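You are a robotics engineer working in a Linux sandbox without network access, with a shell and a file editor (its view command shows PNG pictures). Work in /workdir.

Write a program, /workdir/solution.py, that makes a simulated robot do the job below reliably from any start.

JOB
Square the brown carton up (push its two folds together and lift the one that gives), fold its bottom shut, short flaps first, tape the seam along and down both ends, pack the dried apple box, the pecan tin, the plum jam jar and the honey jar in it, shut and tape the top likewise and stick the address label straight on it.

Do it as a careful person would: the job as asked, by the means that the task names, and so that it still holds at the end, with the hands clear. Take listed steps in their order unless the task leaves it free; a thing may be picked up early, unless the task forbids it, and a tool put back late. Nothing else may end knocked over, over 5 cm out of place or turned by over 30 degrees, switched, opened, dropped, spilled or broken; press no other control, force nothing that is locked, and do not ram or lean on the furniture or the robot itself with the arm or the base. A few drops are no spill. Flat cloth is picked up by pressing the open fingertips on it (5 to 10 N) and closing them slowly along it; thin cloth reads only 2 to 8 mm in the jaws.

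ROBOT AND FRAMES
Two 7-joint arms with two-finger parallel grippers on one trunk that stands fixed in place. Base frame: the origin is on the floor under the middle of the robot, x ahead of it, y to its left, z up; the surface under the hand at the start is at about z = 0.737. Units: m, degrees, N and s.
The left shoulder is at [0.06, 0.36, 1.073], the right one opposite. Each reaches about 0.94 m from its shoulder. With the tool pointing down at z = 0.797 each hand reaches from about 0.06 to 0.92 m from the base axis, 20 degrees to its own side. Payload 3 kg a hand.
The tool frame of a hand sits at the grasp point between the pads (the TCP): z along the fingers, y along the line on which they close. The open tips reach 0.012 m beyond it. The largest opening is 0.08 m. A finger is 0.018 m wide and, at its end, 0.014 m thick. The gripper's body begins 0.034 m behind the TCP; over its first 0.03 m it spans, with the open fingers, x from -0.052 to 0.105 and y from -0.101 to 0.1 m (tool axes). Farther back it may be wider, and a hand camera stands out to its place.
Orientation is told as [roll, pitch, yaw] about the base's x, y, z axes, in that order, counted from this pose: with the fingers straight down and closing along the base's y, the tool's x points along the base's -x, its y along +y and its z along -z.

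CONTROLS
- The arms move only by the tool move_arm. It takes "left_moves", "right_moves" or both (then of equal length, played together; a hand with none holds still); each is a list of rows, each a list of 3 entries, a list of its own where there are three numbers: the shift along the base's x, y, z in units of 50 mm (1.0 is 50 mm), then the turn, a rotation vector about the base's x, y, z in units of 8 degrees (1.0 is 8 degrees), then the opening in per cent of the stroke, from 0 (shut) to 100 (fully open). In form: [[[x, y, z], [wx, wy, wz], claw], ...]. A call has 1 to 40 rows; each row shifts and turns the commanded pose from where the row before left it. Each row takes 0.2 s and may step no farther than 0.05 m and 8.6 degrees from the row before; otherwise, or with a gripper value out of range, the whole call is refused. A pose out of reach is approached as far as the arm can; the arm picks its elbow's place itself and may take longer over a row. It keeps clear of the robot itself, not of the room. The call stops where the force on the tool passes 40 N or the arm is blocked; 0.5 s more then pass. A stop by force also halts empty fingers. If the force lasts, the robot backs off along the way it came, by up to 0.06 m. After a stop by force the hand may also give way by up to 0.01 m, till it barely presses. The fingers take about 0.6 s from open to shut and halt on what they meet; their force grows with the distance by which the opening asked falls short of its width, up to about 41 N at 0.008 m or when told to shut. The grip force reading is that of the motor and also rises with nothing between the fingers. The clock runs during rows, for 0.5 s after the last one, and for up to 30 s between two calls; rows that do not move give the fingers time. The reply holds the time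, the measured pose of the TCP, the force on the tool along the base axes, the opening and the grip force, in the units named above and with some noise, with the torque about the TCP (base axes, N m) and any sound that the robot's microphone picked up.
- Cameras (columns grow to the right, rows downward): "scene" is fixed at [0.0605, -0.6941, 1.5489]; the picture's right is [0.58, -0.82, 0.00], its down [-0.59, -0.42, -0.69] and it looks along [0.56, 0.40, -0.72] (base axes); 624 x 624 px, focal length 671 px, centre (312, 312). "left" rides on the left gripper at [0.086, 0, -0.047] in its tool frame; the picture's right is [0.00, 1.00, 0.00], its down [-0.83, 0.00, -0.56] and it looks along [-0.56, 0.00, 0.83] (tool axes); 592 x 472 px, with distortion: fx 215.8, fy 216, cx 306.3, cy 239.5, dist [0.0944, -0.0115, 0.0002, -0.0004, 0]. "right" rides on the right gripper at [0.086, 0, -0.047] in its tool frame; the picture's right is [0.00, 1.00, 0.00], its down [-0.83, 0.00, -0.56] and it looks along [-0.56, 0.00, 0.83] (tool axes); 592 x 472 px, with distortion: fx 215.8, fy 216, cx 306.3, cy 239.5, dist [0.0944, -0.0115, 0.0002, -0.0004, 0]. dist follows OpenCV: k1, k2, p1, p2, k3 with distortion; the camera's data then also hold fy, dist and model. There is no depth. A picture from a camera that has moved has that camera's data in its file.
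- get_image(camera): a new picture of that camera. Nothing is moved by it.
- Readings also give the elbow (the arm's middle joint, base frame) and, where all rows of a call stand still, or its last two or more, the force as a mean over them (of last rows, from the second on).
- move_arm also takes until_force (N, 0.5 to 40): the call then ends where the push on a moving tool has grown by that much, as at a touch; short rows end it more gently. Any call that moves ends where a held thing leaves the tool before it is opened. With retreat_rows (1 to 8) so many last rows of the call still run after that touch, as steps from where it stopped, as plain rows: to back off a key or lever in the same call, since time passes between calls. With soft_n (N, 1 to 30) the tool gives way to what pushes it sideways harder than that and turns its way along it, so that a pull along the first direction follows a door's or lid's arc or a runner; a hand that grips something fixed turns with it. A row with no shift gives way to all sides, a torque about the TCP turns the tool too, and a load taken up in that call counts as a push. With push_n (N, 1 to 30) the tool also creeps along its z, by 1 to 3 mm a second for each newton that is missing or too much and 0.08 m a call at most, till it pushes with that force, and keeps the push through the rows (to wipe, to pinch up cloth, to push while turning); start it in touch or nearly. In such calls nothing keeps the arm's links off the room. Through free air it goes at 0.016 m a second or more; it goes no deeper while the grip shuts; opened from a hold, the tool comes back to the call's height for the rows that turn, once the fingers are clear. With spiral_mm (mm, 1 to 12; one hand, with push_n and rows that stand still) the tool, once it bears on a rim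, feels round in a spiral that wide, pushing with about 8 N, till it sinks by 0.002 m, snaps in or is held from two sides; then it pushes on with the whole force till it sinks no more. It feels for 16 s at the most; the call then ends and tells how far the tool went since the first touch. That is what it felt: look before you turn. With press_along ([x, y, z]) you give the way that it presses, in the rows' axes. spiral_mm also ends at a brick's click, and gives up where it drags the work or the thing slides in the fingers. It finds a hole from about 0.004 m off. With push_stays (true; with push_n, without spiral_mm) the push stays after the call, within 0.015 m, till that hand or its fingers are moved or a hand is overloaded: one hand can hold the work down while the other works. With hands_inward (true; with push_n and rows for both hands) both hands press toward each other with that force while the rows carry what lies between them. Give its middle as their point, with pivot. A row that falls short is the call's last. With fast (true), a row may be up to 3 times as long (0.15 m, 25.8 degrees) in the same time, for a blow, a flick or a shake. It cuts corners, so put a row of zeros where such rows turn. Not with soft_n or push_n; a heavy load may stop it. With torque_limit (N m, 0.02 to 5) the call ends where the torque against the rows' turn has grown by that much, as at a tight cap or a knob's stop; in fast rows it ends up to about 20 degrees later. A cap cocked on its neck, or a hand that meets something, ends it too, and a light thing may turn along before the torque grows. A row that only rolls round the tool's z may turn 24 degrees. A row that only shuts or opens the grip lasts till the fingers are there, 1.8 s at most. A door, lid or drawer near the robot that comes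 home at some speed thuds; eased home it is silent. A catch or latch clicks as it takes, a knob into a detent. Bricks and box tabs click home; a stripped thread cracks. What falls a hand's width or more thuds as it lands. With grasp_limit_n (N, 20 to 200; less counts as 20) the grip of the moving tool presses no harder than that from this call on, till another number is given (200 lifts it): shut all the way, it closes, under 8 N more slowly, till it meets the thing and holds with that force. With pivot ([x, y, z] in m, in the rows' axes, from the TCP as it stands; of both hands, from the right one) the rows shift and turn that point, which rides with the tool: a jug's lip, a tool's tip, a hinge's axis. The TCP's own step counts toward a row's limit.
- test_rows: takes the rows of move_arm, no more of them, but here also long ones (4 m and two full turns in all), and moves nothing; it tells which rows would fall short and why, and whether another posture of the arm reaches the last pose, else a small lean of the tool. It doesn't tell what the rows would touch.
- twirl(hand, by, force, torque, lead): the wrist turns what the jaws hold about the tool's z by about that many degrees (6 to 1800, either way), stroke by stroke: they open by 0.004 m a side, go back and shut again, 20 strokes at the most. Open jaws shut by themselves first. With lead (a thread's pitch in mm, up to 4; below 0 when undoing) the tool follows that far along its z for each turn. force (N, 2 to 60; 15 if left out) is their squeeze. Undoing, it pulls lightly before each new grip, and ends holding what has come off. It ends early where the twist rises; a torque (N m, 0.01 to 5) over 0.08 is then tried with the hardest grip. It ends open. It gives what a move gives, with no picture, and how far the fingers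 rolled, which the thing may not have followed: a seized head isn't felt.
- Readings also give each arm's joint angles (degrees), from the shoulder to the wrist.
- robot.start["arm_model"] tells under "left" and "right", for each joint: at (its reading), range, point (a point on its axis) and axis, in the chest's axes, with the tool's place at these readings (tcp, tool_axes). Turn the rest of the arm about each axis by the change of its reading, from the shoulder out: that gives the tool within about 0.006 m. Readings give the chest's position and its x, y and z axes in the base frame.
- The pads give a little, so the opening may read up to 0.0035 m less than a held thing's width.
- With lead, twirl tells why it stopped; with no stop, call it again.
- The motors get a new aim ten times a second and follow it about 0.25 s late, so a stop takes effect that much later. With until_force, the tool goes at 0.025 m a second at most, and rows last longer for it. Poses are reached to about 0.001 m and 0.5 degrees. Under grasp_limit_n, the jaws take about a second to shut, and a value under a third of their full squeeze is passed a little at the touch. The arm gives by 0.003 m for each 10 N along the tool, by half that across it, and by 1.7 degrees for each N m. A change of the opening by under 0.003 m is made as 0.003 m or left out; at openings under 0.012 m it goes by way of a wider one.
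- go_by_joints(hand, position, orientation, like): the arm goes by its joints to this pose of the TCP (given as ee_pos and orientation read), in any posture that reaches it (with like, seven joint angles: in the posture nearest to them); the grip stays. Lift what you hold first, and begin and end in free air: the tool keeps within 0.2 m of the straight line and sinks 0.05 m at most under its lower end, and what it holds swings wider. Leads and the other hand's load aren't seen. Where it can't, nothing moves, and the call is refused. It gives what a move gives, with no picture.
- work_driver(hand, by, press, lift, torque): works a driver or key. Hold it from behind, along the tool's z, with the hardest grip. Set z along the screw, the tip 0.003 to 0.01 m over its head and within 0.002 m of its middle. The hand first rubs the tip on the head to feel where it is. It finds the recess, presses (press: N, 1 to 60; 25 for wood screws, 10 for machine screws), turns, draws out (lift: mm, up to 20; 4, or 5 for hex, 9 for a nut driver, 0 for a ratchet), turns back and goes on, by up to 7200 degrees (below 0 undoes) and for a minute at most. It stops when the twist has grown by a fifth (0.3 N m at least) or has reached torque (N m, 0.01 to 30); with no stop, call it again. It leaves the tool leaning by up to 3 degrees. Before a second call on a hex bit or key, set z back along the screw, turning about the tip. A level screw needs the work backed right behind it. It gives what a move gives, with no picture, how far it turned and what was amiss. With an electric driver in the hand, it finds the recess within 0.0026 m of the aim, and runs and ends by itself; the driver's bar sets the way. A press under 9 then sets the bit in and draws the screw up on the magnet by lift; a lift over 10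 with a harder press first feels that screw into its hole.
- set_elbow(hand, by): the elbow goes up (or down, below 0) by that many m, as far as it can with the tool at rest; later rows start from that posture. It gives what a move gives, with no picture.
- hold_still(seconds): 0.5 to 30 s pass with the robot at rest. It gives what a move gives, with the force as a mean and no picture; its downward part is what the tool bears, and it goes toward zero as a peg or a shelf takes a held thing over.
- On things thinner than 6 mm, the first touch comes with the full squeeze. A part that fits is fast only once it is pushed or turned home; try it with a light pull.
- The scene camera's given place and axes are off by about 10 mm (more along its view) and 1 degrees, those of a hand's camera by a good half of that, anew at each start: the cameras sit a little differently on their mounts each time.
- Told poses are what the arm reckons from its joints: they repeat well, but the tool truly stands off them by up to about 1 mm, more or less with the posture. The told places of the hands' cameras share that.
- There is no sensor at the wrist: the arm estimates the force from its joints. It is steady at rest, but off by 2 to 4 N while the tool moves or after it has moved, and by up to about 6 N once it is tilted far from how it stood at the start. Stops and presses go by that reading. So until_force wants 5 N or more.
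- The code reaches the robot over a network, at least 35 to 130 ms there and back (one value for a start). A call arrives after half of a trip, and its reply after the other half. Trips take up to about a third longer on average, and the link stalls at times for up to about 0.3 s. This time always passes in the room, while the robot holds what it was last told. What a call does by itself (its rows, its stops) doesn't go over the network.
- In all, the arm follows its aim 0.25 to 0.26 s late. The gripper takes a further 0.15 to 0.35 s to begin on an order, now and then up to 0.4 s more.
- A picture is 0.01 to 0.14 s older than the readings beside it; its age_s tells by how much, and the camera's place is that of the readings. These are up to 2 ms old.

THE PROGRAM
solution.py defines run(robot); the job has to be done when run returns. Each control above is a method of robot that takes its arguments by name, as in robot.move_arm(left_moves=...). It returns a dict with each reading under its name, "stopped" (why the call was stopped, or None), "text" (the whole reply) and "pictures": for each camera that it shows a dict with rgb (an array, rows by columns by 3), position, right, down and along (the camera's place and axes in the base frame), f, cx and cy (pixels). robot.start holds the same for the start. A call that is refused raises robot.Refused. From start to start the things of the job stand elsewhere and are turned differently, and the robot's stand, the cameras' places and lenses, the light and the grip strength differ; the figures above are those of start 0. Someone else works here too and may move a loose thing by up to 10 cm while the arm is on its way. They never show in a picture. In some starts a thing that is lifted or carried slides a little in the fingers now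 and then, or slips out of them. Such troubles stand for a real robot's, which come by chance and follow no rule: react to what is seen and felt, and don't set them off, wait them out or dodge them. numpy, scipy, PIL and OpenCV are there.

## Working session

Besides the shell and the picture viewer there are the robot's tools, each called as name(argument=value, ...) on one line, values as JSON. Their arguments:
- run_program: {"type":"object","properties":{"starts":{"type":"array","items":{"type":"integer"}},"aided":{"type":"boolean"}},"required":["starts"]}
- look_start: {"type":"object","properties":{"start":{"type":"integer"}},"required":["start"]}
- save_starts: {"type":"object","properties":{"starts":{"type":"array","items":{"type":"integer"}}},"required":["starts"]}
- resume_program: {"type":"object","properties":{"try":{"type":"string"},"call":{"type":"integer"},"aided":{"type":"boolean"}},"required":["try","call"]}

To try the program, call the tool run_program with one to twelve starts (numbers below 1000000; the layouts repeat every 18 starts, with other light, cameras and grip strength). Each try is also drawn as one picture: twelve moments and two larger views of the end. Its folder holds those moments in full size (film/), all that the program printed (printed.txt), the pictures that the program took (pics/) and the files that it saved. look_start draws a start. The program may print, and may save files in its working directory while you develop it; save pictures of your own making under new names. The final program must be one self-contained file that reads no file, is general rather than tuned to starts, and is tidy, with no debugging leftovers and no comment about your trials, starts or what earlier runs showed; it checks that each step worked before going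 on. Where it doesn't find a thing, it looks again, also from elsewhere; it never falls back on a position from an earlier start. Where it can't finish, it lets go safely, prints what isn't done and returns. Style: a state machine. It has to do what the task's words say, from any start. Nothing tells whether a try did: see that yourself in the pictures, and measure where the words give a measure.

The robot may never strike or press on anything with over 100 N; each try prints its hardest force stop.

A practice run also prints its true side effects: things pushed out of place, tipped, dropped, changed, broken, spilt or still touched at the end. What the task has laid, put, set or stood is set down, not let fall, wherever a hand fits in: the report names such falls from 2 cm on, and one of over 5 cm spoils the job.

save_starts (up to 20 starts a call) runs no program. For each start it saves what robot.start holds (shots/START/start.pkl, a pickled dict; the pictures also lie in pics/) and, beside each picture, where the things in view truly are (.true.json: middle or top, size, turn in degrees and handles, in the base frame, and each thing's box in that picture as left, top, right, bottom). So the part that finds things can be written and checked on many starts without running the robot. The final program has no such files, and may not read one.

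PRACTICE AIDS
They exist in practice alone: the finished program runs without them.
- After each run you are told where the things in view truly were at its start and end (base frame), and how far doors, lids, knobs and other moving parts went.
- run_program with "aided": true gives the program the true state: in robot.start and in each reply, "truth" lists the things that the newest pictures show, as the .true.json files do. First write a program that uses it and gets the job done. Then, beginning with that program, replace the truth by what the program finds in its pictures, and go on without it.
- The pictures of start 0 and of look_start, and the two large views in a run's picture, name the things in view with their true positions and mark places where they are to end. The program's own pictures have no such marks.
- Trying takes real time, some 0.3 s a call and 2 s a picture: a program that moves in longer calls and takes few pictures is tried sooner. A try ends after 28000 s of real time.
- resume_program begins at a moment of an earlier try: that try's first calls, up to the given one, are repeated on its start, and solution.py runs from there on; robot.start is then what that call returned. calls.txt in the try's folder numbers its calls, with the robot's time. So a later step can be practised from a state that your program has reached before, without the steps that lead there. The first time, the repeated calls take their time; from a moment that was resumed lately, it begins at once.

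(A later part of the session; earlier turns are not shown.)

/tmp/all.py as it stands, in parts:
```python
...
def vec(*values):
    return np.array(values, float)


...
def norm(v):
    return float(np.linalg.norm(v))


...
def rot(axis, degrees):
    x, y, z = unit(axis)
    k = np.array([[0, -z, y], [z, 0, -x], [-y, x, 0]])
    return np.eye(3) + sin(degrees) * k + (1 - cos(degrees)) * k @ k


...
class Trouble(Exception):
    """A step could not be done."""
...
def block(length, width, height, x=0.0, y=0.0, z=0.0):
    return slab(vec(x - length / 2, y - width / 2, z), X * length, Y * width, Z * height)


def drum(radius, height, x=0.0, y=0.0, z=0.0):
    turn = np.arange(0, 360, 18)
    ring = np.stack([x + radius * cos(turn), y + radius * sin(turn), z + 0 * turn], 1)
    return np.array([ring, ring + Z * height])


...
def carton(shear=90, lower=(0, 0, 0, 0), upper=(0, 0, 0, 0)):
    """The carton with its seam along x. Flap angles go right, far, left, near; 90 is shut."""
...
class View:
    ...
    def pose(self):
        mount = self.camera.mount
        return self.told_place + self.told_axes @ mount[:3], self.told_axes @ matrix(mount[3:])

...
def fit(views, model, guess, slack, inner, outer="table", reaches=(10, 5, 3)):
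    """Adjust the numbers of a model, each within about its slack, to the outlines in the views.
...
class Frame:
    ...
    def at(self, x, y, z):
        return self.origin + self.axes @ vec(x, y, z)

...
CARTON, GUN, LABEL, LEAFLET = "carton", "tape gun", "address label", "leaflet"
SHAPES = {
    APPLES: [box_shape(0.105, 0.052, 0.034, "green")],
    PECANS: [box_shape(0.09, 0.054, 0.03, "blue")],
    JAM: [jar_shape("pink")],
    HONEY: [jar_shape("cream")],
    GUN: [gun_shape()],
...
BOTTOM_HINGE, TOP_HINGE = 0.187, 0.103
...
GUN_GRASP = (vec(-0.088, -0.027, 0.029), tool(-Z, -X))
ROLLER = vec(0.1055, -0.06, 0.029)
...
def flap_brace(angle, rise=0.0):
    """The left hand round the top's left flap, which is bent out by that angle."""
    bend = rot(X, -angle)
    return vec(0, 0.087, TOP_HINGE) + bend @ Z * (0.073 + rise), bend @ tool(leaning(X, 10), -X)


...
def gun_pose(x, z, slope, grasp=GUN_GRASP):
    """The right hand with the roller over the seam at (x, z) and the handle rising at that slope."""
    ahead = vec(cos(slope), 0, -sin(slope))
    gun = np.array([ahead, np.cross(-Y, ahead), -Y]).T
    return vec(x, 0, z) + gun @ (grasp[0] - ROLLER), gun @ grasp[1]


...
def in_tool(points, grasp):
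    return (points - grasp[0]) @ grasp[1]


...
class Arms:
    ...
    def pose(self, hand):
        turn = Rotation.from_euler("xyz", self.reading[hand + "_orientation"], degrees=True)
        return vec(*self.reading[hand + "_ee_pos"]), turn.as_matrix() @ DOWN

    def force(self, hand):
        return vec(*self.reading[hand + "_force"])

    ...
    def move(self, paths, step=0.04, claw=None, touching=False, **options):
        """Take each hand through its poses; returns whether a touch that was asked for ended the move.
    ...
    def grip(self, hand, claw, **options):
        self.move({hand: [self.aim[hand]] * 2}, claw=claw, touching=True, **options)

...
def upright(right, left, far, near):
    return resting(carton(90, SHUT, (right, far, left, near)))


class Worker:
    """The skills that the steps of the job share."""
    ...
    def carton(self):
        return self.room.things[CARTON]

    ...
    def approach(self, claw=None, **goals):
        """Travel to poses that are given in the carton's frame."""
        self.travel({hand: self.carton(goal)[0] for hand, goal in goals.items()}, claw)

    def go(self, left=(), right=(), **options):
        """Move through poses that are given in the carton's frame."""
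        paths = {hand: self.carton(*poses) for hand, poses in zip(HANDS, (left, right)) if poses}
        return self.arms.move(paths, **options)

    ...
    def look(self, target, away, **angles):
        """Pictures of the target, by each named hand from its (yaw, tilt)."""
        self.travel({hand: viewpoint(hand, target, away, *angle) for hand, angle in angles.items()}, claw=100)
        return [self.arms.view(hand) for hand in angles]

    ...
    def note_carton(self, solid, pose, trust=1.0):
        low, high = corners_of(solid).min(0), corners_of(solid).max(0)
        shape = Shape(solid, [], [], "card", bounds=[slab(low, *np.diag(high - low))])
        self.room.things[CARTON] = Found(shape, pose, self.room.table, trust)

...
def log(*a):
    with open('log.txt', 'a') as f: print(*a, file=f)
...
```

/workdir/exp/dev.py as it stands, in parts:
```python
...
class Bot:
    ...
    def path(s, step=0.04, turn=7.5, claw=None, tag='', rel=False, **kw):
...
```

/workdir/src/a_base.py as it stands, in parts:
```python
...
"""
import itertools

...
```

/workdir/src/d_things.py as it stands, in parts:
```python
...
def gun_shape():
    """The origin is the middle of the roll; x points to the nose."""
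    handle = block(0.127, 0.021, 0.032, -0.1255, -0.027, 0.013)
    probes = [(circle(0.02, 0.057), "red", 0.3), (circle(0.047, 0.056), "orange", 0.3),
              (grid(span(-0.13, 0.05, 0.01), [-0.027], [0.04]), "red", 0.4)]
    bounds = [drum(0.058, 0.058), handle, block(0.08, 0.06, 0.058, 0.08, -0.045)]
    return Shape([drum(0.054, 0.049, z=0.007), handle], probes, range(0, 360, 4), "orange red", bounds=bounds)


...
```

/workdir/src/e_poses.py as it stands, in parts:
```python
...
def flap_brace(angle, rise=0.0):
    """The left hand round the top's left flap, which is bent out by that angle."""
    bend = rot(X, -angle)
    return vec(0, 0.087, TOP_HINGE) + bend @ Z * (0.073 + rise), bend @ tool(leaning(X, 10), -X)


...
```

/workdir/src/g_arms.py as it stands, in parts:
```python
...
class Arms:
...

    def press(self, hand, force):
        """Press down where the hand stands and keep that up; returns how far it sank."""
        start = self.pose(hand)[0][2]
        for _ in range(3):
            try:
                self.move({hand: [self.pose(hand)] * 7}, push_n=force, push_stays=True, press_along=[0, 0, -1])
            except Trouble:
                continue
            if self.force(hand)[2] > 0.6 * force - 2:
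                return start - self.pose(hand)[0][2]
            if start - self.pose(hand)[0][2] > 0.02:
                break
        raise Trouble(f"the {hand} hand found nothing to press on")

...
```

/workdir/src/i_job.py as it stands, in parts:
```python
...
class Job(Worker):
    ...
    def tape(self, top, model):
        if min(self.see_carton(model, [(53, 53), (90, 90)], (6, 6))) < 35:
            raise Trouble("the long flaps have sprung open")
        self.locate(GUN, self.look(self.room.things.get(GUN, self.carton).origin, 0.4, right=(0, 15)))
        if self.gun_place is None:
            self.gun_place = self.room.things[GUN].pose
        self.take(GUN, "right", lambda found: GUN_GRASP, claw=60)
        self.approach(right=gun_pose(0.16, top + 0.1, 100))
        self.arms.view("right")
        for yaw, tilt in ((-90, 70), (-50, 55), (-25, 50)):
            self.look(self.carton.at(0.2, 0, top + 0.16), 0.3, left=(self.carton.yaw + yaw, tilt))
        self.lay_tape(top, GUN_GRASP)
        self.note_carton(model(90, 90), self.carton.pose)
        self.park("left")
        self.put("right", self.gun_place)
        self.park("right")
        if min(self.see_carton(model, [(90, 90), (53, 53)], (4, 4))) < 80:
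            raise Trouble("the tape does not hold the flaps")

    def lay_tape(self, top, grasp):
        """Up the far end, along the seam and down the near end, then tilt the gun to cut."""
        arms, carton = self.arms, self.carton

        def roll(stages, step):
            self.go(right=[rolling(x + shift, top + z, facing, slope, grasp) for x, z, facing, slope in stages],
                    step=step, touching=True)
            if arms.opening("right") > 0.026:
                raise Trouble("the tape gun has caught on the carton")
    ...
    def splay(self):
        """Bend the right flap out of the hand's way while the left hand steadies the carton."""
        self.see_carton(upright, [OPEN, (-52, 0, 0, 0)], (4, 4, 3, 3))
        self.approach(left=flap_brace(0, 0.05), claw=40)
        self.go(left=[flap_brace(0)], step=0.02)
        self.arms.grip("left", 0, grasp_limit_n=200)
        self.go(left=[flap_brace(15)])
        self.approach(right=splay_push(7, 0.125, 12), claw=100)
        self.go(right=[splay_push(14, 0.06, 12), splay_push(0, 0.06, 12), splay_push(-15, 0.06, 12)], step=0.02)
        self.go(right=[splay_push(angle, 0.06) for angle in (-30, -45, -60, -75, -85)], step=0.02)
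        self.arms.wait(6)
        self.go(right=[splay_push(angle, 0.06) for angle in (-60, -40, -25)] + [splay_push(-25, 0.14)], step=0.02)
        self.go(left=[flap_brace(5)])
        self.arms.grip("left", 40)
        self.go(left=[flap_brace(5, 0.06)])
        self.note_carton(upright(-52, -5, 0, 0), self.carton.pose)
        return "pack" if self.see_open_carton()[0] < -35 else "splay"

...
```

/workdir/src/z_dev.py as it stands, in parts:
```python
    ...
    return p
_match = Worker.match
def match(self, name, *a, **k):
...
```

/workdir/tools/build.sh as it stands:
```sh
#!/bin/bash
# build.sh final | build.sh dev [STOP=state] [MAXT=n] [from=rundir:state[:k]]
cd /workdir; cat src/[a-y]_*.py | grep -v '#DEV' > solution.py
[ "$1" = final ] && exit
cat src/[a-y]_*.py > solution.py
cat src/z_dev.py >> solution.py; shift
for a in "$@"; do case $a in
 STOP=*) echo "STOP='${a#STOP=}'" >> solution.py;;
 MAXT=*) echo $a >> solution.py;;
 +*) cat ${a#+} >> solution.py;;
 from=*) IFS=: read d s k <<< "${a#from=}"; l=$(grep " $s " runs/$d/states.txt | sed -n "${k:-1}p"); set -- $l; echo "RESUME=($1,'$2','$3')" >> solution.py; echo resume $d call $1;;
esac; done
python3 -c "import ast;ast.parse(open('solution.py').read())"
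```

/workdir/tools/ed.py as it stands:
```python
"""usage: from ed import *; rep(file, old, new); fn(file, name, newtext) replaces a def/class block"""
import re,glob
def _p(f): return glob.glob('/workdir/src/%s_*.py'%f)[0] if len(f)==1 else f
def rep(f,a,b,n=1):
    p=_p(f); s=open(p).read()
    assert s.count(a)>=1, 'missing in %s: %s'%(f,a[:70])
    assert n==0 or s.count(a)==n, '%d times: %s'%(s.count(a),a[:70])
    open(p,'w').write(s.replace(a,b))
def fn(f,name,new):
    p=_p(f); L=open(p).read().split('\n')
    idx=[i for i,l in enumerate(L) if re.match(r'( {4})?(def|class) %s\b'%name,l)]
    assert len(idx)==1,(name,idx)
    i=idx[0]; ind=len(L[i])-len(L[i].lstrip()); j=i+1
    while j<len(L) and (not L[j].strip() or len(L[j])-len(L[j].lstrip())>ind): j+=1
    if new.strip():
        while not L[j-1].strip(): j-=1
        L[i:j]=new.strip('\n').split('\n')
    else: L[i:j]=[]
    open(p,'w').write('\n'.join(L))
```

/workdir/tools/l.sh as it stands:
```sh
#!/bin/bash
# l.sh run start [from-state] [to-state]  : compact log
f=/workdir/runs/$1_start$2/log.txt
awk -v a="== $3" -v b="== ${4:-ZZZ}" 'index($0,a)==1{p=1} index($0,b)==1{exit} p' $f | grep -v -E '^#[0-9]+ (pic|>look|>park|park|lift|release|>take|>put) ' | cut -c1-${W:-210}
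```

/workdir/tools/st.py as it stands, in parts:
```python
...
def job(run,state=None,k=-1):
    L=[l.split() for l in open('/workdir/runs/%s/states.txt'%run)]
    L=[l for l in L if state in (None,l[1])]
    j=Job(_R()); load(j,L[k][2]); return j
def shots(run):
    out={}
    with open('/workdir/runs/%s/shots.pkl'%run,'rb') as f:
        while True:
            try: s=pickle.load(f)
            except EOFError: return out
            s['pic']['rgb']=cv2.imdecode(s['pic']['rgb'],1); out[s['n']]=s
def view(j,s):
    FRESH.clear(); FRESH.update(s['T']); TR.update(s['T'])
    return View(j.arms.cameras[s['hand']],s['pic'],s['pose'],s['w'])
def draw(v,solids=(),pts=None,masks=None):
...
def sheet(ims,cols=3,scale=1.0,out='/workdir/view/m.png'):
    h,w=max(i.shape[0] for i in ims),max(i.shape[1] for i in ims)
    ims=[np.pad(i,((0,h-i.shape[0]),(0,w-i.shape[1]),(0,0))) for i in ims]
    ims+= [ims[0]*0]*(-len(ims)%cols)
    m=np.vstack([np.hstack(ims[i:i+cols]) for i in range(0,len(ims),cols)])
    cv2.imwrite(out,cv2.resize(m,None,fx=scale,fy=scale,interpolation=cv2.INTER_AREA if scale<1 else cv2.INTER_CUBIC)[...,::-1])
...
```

```bash
cd /workdir && cat exp/e23.py; ls; ls runs 2>/dev/null | tail -20
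```

```text
def run(robot):
    b=Bot(robot); z0=0.737
    def where():
        b.pic(); C,u=carton(b); u=u*np.sign(u[0]); C[2]=z0; return C,u,np.cross(Z,u)
    C,u,f=where(); b.verbose=True
    RL=rot(f,-20)@tool(-Z,-u); g=C+f*0.087+Z*0.172
    b.path(left=[(g+Z*0.06,RL),(g,RL)],claw=40,step=0.03); b.grip(0,'left')
    Q=rot(u,-15); hp=C+f*0.085+Z*0.101; b.move('left',hp+Q@(g-hp),Q@RL)
    def at(s,r,a,lean):
        R=tool(-s*f*sind(lean)-Z*cosd(lean),s*f)
        P=C+Z*0.101+s*f*(0.085-r*sind(a))+Z*r*cosd(a); N=-(s*f*cosd(a)+Z*sind(a))
        return (P-R[:,2]*0.012+N*0.009*abs(N@R[:,0]),R)
    def go(r,aa,lean=5,**k): b.path(right=[at(-1,r,a,lean) for a in aa],step=0.02,**k)
    b.claw['right']=100
    go(0.15,(-30,),15); go(0.12,(7,),12); go(0.06,(14,),12)
    go(0.06,(0,-15),12); go(0.06,(-30,-45,-60,-75,-85)); b.still(6,*H); go(0.06,(-60,-40,-25)); go(0.16,(-25,))
    b.grip(40,'left'); b.move('left',b.pos('left')+Z*0.08)
    b.verbose=False; b.watch=['brown carton','dried apple box','pecan tin']
    b.path(left=(V(0.5,0.15,1.05),DOWN),right=(V(0.5,-0.4,1.08),DOWN)); b.pic('left'); b.pic()
    def get(h,n,hz,off,xh,lean=0):
      for k in range(3):
        t=b.T[n]; c=V(*t['centre']); c[2]=z0+hz; a=V(cosd(t['yaw']),sind(t['yaw']),0)
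        if 'jar' in n: a=unit(xh)
        a=a*np.sign(a@xh); R=tool(-Z*cosd(lean)-a*sind(lean),a); p=c-a*off
        b.path(**{h:[(V(*b.pos(h)[:2],z0+0.25),None),(V(p[0],p[1],z0+0.25),R),(p+Z*0.05,R),(p+Z*0.02,R),(p,R)]},claw=90)
        b.grip(0,h,grasp_limit_n=20 if 'apple' in n else 200); b.move(h,p+Z*0.07,R,step=0.02)
        if not b.last['stopped'] and b.last[h+'_grip_width']>0.047: return R
    R=get('left','pecan tin',0.022,0,Y)
    p=V(0.66,-0.06,z0+0.022)
    b.move('left',p+Z*0.07,R); b.move('left',p,R,step=0.015); b.grip(90,'left',grasp_limit_n=200); b.move('left',p+Z*0.2); b.move('left',V(0.5,0.3,1.08),DOWN)
    for n,s,hz,lean,x,lean2 in (('pecan tin',1,0.022,0,0.019,8),('dried apple box',-1,0.026,12,0.026,0)):
        C,u,f=where()
        get('right',n,hz,0.006,-X+Y)
        R0=tool(-Z,f); R=rot(f,lean)@R0; D=C-f*0.027
        p=D+u*s*x+Z*(0.008+hz+0.002); m=p-u*s*0.016
        b.path(right=[(V(*b.pos('right')[:2],z0+0.24),None),(V(m[0],m[1],z0+0.24)-f*0.01,R),(m+Z*0.07-f*0.01,R)])
        b.path(right=[(m+Z*0.05,R),(m+Z*0.015,R),(p+Z*0.008,R),(p,R)],step=0.015); log(b.joints('right')); b.grip(85,'right',grasp_limit_n=200)
        xb=x+0.012*sind(lean); R2=rot(f,lean2)@R0
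        q=D+u*s*(xb-0.045)+Z*0.024-R2[:,2]*0.012
        b.move('right',p+Z*0.035-u*s*0.008,R,step=0.015); b.move('right',q+Z*0.028,R2,claw=0); b.grip(0,'right')
        b.path(right=[(q,R2),(D+u*s*0.008+Z*0.036,rot(f,lean/3)@R0)],step=0.008)
        for c in (50,100): b.grip(c,'right')
        b.move('right',D+u*s*0.013+Z*0.036)
        b.move('right',D+Z*0.045,R0,claw=90); b.move('right',D+Z*0.25)
    for n,s,lean in (('honey jar',1,15),('plum jam jar',-1,5)):
        C,u,f=where(); b.watch=['brown carton','honey jar','plum jam jar']
        get('right',n,0.046,0,-X-s*Y,lean)
        R=tool(-Z*cosd(lean)+s*f*sind(lean),-s*f); p=C+s*f*(0.028+lean*0.0008)+Z*(0.005+0.046)
        b.path(right=[(V(*b.pos('right')[:2],z0+0.25),None),(V(p[0],p[1],z0+0.25),R),(p+Z*0.06,R)])
        b.move('right',p+Z*0.01,R,step=0.015); b.move('right',p,R,step=0.005); b.grip(85,'right',grasp_limit_n=200); b.move('right',p+Z*0.2)
    b.move('right',C-u*0.15+Z*0.27,DOWN,claw=40)
    C,u,f=where(); b.verbose=True; b.watch=['brown carton']
    def sh(s,a,r,lean):
        R=rot(f,-s*lean)@tool(-Z,-u); N=s*u*cosd(a)+Z*sind(a)
        P=C+s*u*(0.120-r*sind(a))+Z*(0.095+r*cosd(a))+N*0.004-f*0.026
        out=R[:,0]*np.sign(R[:,0]@u*s)
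        if a<=lean: return (P+out*0.009+R[:,2]*0.000,R)
        return (P+out*0.008*np.clip(3*(N@out),-1,1)-R[:,2]*0.011,R)
    for s in (-1,1):
        p,R=sh(s,-10,0.085,45); b.path(right=[(p+Z*0.06,R),(p,R)],step=0.03)
        for q in ((10,.085,45),(30,.085,45),(45,.085,45),(60,.07,30),(75,.06,10),(90,.05,0),(110,.04,0),(128,.04,0)): b.path(right=sh(s,*q),step=0.012,tag=str(q))
        b.still(4,'right')
        b.path(right=[sh(s,*q) for q in ((100,.04,0),(80,.04,0),(50,.06,0),(20,.14,0))],step=0.02)
        C,u,f=where()
    C[2]=z0+0.101
    def hold(h): return (C-f*0.025+Z*(h-0.002+0.012),tool(-Z,-f))
    def at(s,r,a,lean=55):
        n=-s*f; R=tool(n*sind(lean)-Z*cosd(lean),Z)
        P=C+s*f*(0.087-r*sind(a)+0.002*cosd(a))+Z*(r*cosd(a)+0.002*sind(a))
        N=s*f*cosd(a)+Z*sind(a)
        return (P-R[:,2]*0.012+N*0.009*abs(N@R[:,0]),R)
    p,R=at(1,0.08,-35,88)
    b.path(right=hold(0.13),left=(p+Z*0.1,R),claw=100); b.move('left',p,R); log(b.joints('left'))
    b.path(right=hold(0.04)); b.path(right=hold(-0.004),step=0.01); b.pic()
    for a in (0,15,30,42): b.path(left=at(1,0.068,a,88),step=0.01,tag=str(a))
    b.pic(); b.path(right=[(b.pos('right')+Z*0.03-f*0.01,None),(b.pos('right')+Z*0.12-f*0.15,None)])
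    b.path(left=[at(1,0.062,60,75),at(1,0.055,80,60),at(1,0.052,90,55)],step=0.012)
    b.path(left=[(None,None)]*5,push_n=20,push_stays=True,press_along=[0,0,-1])
    p,R=at(-1,0.1,-75,75)
    b.move('right',p+Z*0.15,DOWN); b.path(right=[(p+Z*0.12,R),(p,R),at(-1,0.075,-65,75)]); b.pic(); log(b.joints('right'))
    for aa in ((-45,-30),(-15,0),(15,30),(45,60),(75,90)): b.path(right=[at(-1,min(0.072,0.09-a*0.00045),a,min(75,110-a*0.6)) for a in aa],step=0.015,tag=str(aa))
    def go(r,aa,**k): b.path(right=[at(-1,r,a) for a in aa],left=[at(1,r,a) for a in aa],step=0.015,**k)
    go(0.05,(94,)); b.still(10,*H)
    go(0.05,(80,60,40)); go(0.08,(0,)); go(0.15,(-30,))
    b.path(left=(V(0.5,0.05,1.05),DOWN),right=(V(0.5,-0.55,1.05),DOWN)); b.pic()
data
exp
pics
runs
shots
solution.py
src
start0
tools
view
044_start9
045_start12
045_start13
045_start14
045_start15
045_start16
045_start17
046_start0
046_start15
046_start7
047_start0
047_start15
047_start7
048_start0
048_start15
048_start7
049_start15
049_start3
050_start3
051_start3
```

```bash
cd /workdir && tools/l.sh 051 3 splay; ls runs/036_start0 runs/051_start3; grep -n -m30 "" runs/036_start0/log.txt | cut -c1-220 | head -30
```

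```text
== splay @200 t443 real438
   see carton 0.620,-0.182,-5.627 [1.5 1.5 1.5 0.6] trust 0.73 err 3,-1 yaw 0.4 | 
#204 >approach L 628,-96,972 F-0,-2,-2 w32 lw87 c612,-267,799 y174 t90 
#205 splay L 629,-95,922 F0,-0,-1 w32 lw87 c612,-267,799 y174 t90 
#206 splay L 629,-94,924 F0,0,-2 w3 lw87 c613,-267,799 y174 t90 
#207 splay L 632,-77,920 F0,-1,-2 w3 btf-5 lw87 c614,-274,825 y175 t99 
#208 >approach R 615,-245,982 F0,0,1 w80 btf-4 lw87 c613,-273,827 y175 t99 
#209 splay R 614,-246,947 F0,-1,1 w80 e40 btf-8 lw87 c614,-270,815 y175 t95 !! stopped in row 4 (right hand): the force on the tool passed its limit at 40 N (the readings are from after the stop); the commanded
TROUBLE splay stopped in row 4 (right hand): the force on the tool passed its limit at 40 N (the readings are from after the stop); the commanded pose is now the measured one
END splay t461 real463
runs/036_start0:
calls.txt
film
film.png
log.txt
pics
printed.txt
solution.py

runs/051_start3:
calls.txt
film
film.png
log.txt
pics
printed.txt
shots.pkl
solution.py
states.txt
1:#1 pic scene  bbf=90 btf=1 fbf=90 ltf=1 lw=89 rw=89 carton:[0.584, -0.38, 0.79] y-180 t90
2:carton [ 0.5835 -0.293   0.    ] -179.5
3:#2  L 582,-206,912 o-0,-20,1 F-1.8,-0.7,5.8 w31.9 e3/1  bbf=90 lbf=90 ltf=1 lw=89 rbf=90 rw=89 carton:[0.584, -0.38, 0.79] y-180 t90
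4:#3 grip L 582,-206,911 o0,-19,1 F-2.4,-0.4,5.5 w3.4  bbf=90 lbf=90 ltf=1 lw=89 rbf=90 rw=89 carton:[0.587, -0.379, 0.79] y-179 t90
5:#4  L 582,-188,909 o-16,-19,5 F-0.7,0.8,10.7 w3.4 e3/1  bbf=90 btf=-12 lbf=90 ltf=1 lw=89 rbf=90 rw=89 carton:[0.585, -0.378, 0.794] y-179 t91
6:#5  R 584,-449,983 o-0,-15,91 F-0.7,-2.5,0.1 w80.1 e1/0  bbf=90 btf=-12 lbf=90 ltf=1 lw=89 rbf=90 rw=89 carton:[0.585, -0.378, 0.794] y-179 t91
7:#6  R 583,-358,968 o0,-12,90 F0.3,-0.2,-0.8 w80.1 e1/1  bbf=90 btf=-12 lbf=90 ltf=1 lw=89 rbf=90 rw=89 carton:[0.585, -0.378, 0.794] y-179 t91
8:#7  R 584,-358,906 o-0,-12,91 F-0.2,-2.0,-0.6 w80.1 e1/0  bbf=90 btf=-12 fbf=90 ltf=1 lw=89 rbf=90 rw=89 carton:[0.585, -0.379, 0.793] y-179 t91
9:#8  R 585,-386,911 o0,-12,91 F0.3,5.6,-2.0 w80.1 e2/0  bbf=90 btf=-14 fbf=90 ftf=-13 ltf=1 lw=89 rbf=90 rw=89 carton:[0.585, -0.38, 0.79] y-179 t90
10:#9  R 585,-439,859 o-0,-5,90 F1.1,3.3,5.5 w79.8 e2/1  bbf=90 btf=-14 fbf=90 ftf=-86 ltf=1 lw=89 rw=89 carton:[0.585, -0.381, 0.79] y-179 t90
11:#10 still L 582,-190,909 o-16,-19,6 F-0.5,-4.1,10.1 w3.4 | R 584,-440,858 o-0,-5,90 F1.4,2.7,5.0 w79.8  bbf=90 btf=-14 fbf=90 ftf=-86 ltf=1 lw=89 rw=89 carton:[0.585, -0.381, 0.79] y-179 t90
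12:#11  R 584,-398,906 o-0,-5,91 F2.3,-2.0,-1.1 w80.1 e3/0  bbf=90 btf=-12 fbf=90 ftf=-50 ltf=1 lw=89 rbf=89 rw=89 carton:[0.585, -0.379, 0.795] y-179 t92
13:#12  R 586,-440,999 o0,-5,91 F-0.5,1.2,-2.5 w80.1 e1/0  bbf=90 btf=-11 ftf=-50 lbf=89 ltf=1 lw=89 rbf=89 rw=89 carton:[0.585, -0.379, 0.795] y-179 t92
14:#13 grip L 582,-187,909 o-15,-19,6 F-0.7,-1.1,0.4 w32.5  bbf=90 btf=-1 ftf=-49 ltf=1 lw=89 rbf=89 rw=89 carton:[0.598, -0.368, 0.79] y-175 t90
15:#14  L 582,-188,984 o-16,-20,6 F0.2,-1.3,-0.1 w32.5 e6/1  bbf=90 btf=-1 ftf=-49 lbf=89 ltf=1 lw=89 rw=89 carton:[0.598, -0.368, 0.79] y-175 t90
16:#15  L 501,151,1050 o-0,-0,-0 F-0.3,-0.5,0.5 w32.5 e1/0 | R 500,-400,1080 o0,0,-0 F0.2,0.4,-0.7 w80.1 e1/0 
17:#16 pic left  btf=-1 fbf=90 ftf=-49 ltf=1 lw=89 rbf=89 rw=89 carton:[0.598, -0.368, 0.79] y-175 t90 box:[0.572, 0.028, 0.754] y-104 t0 tin:[0.679, 0.162, 0.752] y-87 t0
18:#17 pic scene  bbf=90 btf=-1 fbf=90 ftf=-49 ltf=1 lw=89 rbf=89 rw=89 carton:[0.598, -0.368, 0.79] y-175 t90 box:[0.572, 0.028, 0.754] y-104 t0 tin:[0.679, 0.162, 0.752] y-87 t0
19:#18  L 678,162,759 o0,0,-87 F-0.7,0.2,1.0 w72.5 e1/0 
20:#19 grip L 678,162,759 o0,0,-87 F-0.7,0.4,0.0 w54.0 
21:#20  L 679,162,828 o0,0,-87 F-0.7,-0.3,-1.1 w54.0 e1/0 
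22:#21  L 661,-61,830 o0,0,-87 F-0.1,0.7,-1.2 w54.0 e1/0 
23:#22  L 660,-59,759 o-0,-0,-87 F0.5,-0.9,3.7 w54.0 e1/0 
24:#23 grip L 660,-59,758 o-0,-0,-87 F0.0,-0.9,1.4 w72.0 
25:#24  L 659,-59,959 o-0,-0,-87 F0.3,-0.3,-0.7 w72.0 e1/0 
26:#25  L 500,299,1080 o0,-0,0 F0.3,-1.1,0.8 w72.0 e1/0 
27:#26 pic scene  bbf=90 btf=-1 fbf=90 ftf=-49 ltf=1 lw=89 rbf=89 rw=89 carton:[0.598, -0.368, 0.79] y-175 t90 box:[0.572, 0.028, 0.754] y-104 t0 tin:[0.66, -0.059, 0.752] y-87 t0
28:carton [ 0.5905 -0.282   0.    ] -174.8
29:#27  R 659,-65,760 o0,-0,-87 F0.2,-1.9,0.8 w72.0 e1/0 
30:#28 grip R 659,-65,760 o0,-0,-87 F0.3,-2.3,0.9 w54.0 
```

```bash
cd /tmp && cat > t1.py <<'E'
exec(open('/workdir/tools/st.py').read())
j=job('051_start3','flip'); S=shots('051_start3')
ks=[n for n,s in S.items() if s['state']=='tape_bottom']
for n in ks: print(n,S[n]['hand'],S[n]['tag'],S[n]['w'])
r=[n for n in ks if S[n]['hand']=='right' and S[n]['w']<.03][0]
l=[n for n in ks if n>r][0]
vr,vl=view(j,S[r]),view(j,S[l]); print({k:v for k,v in S[l]['T'].get('red tape gun').items() if k in('centre','yaw','tilt','axes','size')})
place,axes=S[r]['pose']; solid=SHAPES[GUN][0].solid
def grasp(x): return GUN_GRASP[0]+vec(x[0],0,x[1]), rot(Y,x[2])@GUN_GRASP[1]
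def model(x): return [in_tool(p,grasp(x))@axes.T+place for p in solid]
c=vec(*S[l]['T']['red tape gun']['centre'])
print('true centre in gun frame', (GUN_GRASP[1]@((c-place)@axes)+GUN_GRASP[0])*1000, 'nominal -36,-9.5,29')
for vs in ([vl],[vr],[vl,vr]):
  for g in ((0,0,0),(.008,0,0),(0,.006,0),(0,0,6),(-.008,0,-6)):
    b,e=fit(vs,model,g,(.01,.01,8),'orange red','not orange red',(16,8,4,3)); print(len(vs),g,b*(1000,1000,1),'%.2f'%e, 'roller',(GUN_GRASP[1]@in_tool(ROLLER,grasp(b))+GUN_GRASP[0]-ROLLER)*1000)
sheet([draw(v,[model(b)]) for v in (vl,vr)]+[draw(v,masks='orange red') for v in (vl,vr)],2,.8)
E
python3 t1.py
```

```text
138 left look 0.0797
139 right look 0.0799
141 right look 0.0799
143 right confirm 0.0799
149 right tape 0.022
151 left look 0.0797
153 left look 0.0797
155 left look 0.0797
186 left look 0.0797
187 right look 0.0799
{'centre': [0.855, -0.203, 1.166], 'size': [0.307, 0.125, 0.058], 'yaw': 175.0, 'tilt': 90}
true centre in gun frame [-35.1  -9.2  27.9] nominal -36,-9.5,29
1 (0, 0, 0) [-1.3  0.4 -2. ] 0.50 roller [ 1.2  0.  -7.1]
1 (0.008, 0, 0) [-1.2  0.4 -2. ] 0.50 roller [ 1.1  0.  -7.1]
1 (0, 0.006, 0) [-1.3  0.5 -2. ] 0.50 roller [ 1.1  0.  -7.1]
1 (0, 0, 6) [-1.3  0.4 -1.9] 0.50 roller [ 1.2  0.  -7. ]
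1 (-0.008, 0, -6) [-1.5  0.4 -2. ] 0.50 roller [ 1.3  0.  -7.1]
1 (0, 0, 0) [-0.   0.4  3.1] 0.47 roller [-0.3  0.  10.1]
1 (0.008, 0, 0) [8.  1.1 2.5] 0.44 roller [-8.1  0.   7.1]
1 (0, 0.006, 0) [-0.   0.9  2.8] 0.50 roller [-0.2  0.   8.5]
1 (0, 0, 6) [ 0.  -0.   3.5] 0.47 roller [-0.4  0.  12. ]
1 (-0.008, 0, -6) [-8.   1.6 -1.2] 0.51 roller [ 7.9  0.  -6. ]
2 (0, 0, 0) [-1.9  3.8  0.3] 0.45 roller [ 2.   0.  -2.8]
2 (0.008, 0, 0) [-1.9  3.8  0.3] 0.43 roller [ 1.9  0.  -2.8]
2 (0, 0.006, 0) [-1.9  3.8  0.3] 0.44 roller [ 1.9  0.  -2.9]
2 (0, 0, 6) [-1.9  3.7  0.3] 0.45 roller [ 2.   0.  -2.8]
2 (-0.008, 0, -6) [-1.4  1.6 -1.3] 0.50 roller [ 1.3  0.  -5.9]
```

View /workdir/view/m.png

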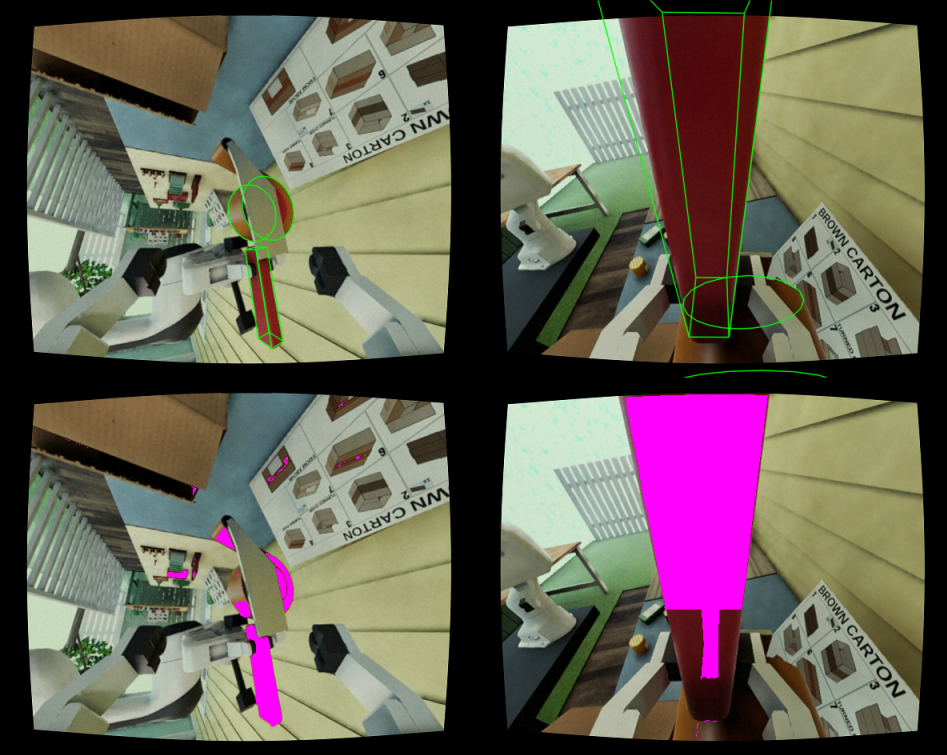

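```bash
cd /tmp && cat > t2.py <<'E'
exec(open('/tmp/t1.py').read().split("for vs in")[0].replace("for n in ks: print","for n in []: print"))
for w,h,L,cx in ((.021,.032,.127,-.1255),(.021,.026,.127,-.1255),(.021,.022,.127,-.1255),(.022,.02,.127,-.1255),(.022,.016,.127,-.1255),(.022,.018,.125,-.1265)):
  solid=[drum(0.054, 0.049, z=0.005),block(L,w,h,cx,-.027,.029-h/2)]
  print(w,h)
  for vs in ([vl],[vr],[vl,vr]):
    b,e=fit(vs,model,(0,0,0),(.01,.01,8),'orange red','not orange red',(24,12,6,3)); print('  ',len(vs),b*(1000,1000,1),'%.2f'%e, 'roller',(GUN_GRASP[1]@in_tool(ROLLER,grasp(b))+GUN_GRASP[0]-ROLLER)*1000)
E
python3 t2.py
```

```text
{'centre': [0.855, -0.203, 1.166], 'size': [0.307, 0.125, 0.058], 'yaw': 175.0, 'tilt': 90}
true centre in gun frame [-35.1  -9.2  27.9] nominal -36,-9.5,29
0.021 0.032
   1 [-1.3 -0.5 -1.3] 0.46 roller [ 1.3  0.  -4. ]
   1 [-0.   0.4  3.2] 0.47 roller [-0.3  0.  10.5]
   2 [-2.1  3.   0.9] 0.47 roller [2.1 0.  0.2]
0.021 0.026
   1 [-1.5  0.9 -0.5] 0.58 roller [ 1.5  0.  -2.6]
   1 [ 0.  -2.4  3.1] 0.50 roller [-0.4  0.  12.7]
   2 [-1.5  1.2 -0.2] 0.52 roller [ 1.5  0.  -1.8]
0.021 0.022
   1 [-1.7  2.   0.2] 0.51 roller [ 1.7  0.  -1.5]
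   1 [ 0.  -4.5  3.1] 0.47 roller [-0.5  0.  14.8]
   2 [-1.5  0.1 -0.8] 0.42 roller [ 1.5  0.  -3. ]
0.022 0.02
   1 [-1.9  2.2  0.3] 0.45 roller [ 1.9  0.  -1.2]
   1 [ 0.  -3.7  2.5] 0.50 roller [-0.4  0.  12.2]
   2 [-1.7  0.1 -0.9] 0.38 roller [ 1.7  0.  -3. ]
0.022 0.016
   1 [-1.8  3.5  1. ] 0.42 roller [ 1.8  0.  -0. ]
   1 [ 0.  -5.8  2.6] 0.52 roller [-0.5  0.  14.7]
   2 [-1.3 -1.2 -1.7] 0.35 roller [ 1.3  0.  -4.6]
0.022 0.018
   1 [-1.7  2.9  0.7] 0.41 roller [ 1.7  0.  -0.6]
   1 [-0.  -4.7  2.5] 0.45 roller [-0.4  0.  13.2]
   2 [-1.3 -0.6 -1.3] 0.35 roller [ 1.2  0.  -3.9]
```

```bash
cd /workdir
cat > /tmp/p.py <<'E'
import sys; sys.path.insert(0,'/workdir/tools')
from ed import *
fn('g','press','''
    def press(self, hand, force):
        """Press down where the hand stands and keep that up; returns how far it sank."""
        start = self.pose(hand)[0][2]
        for _ in range(3):
            with contextlib.suppress(Trouble):
                self.move({hand: [self.pose(hand)] * 7}, push_n=force, push_stays=True, press_along=[0, 0, -1])
                if self.force(hand)[2] > 0.6 * force - 2:
                    return start - self.pose(hand)[0][2]
            if start - self.pose(hand)[0][2] > 0.02:
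                break
        raise Trouble(f"the {hand} hand found nothing to press on")
''')
rep('a','import itertools','import contextlib\nimport itertools')
rep('d','block(0.127, 0.021, 0.032, -0.1255, -0.027, 0.013)','block(0.127, 0.021, 0.027, -0.1255, -0.027, 0.016)')
rep('d','drum(0.054, 0.049, z=0.007)','drum(0.054, 0.049, z=0.006)')
rep('e','return vec(0, 0.087, TOP_HINGE) + bend','return vec(0.025, 0.087, TOP_HINGE) + bend')
rep('i','flap_brace(15)','flap_brace(4)')
rep('i','''        self.go(left=[flap_brace(5)])
        self.arms.grip("left", 40)
        self.go(left=[flap_brace(5, 0.06)])
        self.note_carton(upright(-52, -5, 0, 0), self.carton.pose)
''','''        self.go(left=[flap_brace(0)])
        self.arms.grip("left", 40)
        self.go(left=[flap_brace(0, 0.06)])
        self.note_carton(upright(-52, 0, 0, 0), self.carton.pose)
''')
rep('i','''        self.approach(right=gun_pose(0.16, top + 0.1, 100))
        self.arms.view("right")
        for yaw, tilt in ((-90, 70), (-50, 55), (-25, 50)):
            self.look(self.carton.at(0.2, 0, top + 0.16), 0.3, left=(self.carton.yaw + yaw, tilt))
        self.lay_tape(top, GUN_GRASP)
''','''        self.approach(right=gun_pose(0.16, top + 0.1, 100))
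        self.lay_tape(top, self.see_held_gun())
''')
rep('i','''    def lay_tape(self, top, grasp):''','''    def see_held_gun(self):
        """The grasp as the left camera shows it: the gun may have slid or pivoted between the pads."""
        place, axes = self.arms.pose("right")
        _, found, _ = self.held["right"]

        def grasp(x):
            return GUN_GRASP[0] + vec(x[0], 0, x[1]), rot(Y, x[2]) @ GUN_GRASP[1]

        views = self.look(place - 0.13 * axes[:, 0], 0.3, left=(self.carton.yaw - 90, 70))
        best, edges = fit(views, lambda x: [in_tool(part, grasp(x)) @ axes.T + place for part in found.shape.solid],
                          np.zeros(3), (0.01, 0.005, 5), "orange red", "not orange red", (20, 10, 5, 3))
        log('   held gun', best * (1000, 1000, 1), '%.2f' % edges, 'true', held_truth(place, axes))  #DEV
        self.held["right"] = GUN, found, grasp(best)
        if edges < 0.25 or norm(best / (0.02, 0.01, 6)) > 1:
            raise Trouble("the tape gun has slid in the fingers")
        return grasp(best)

    def lay_tape(self, top, grasp):''')
rep('z','''_match = Worker.match''','''def held_truth(place, axes):
    t = FRESH.get('red tape gun')
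    return t and (GUN_GRASP[1] @ ((vec(*t['centre']) - place) @ axes) + GUN_GRASP[0]) * 1000 - (-36, -9.5, 29)
_match = Worker.match''')
E
python3 /tmp/p.py && tools/build.sh dev MAXT=0 from=051_start3:splay
```

```text
resume 051_start3 call 200
```

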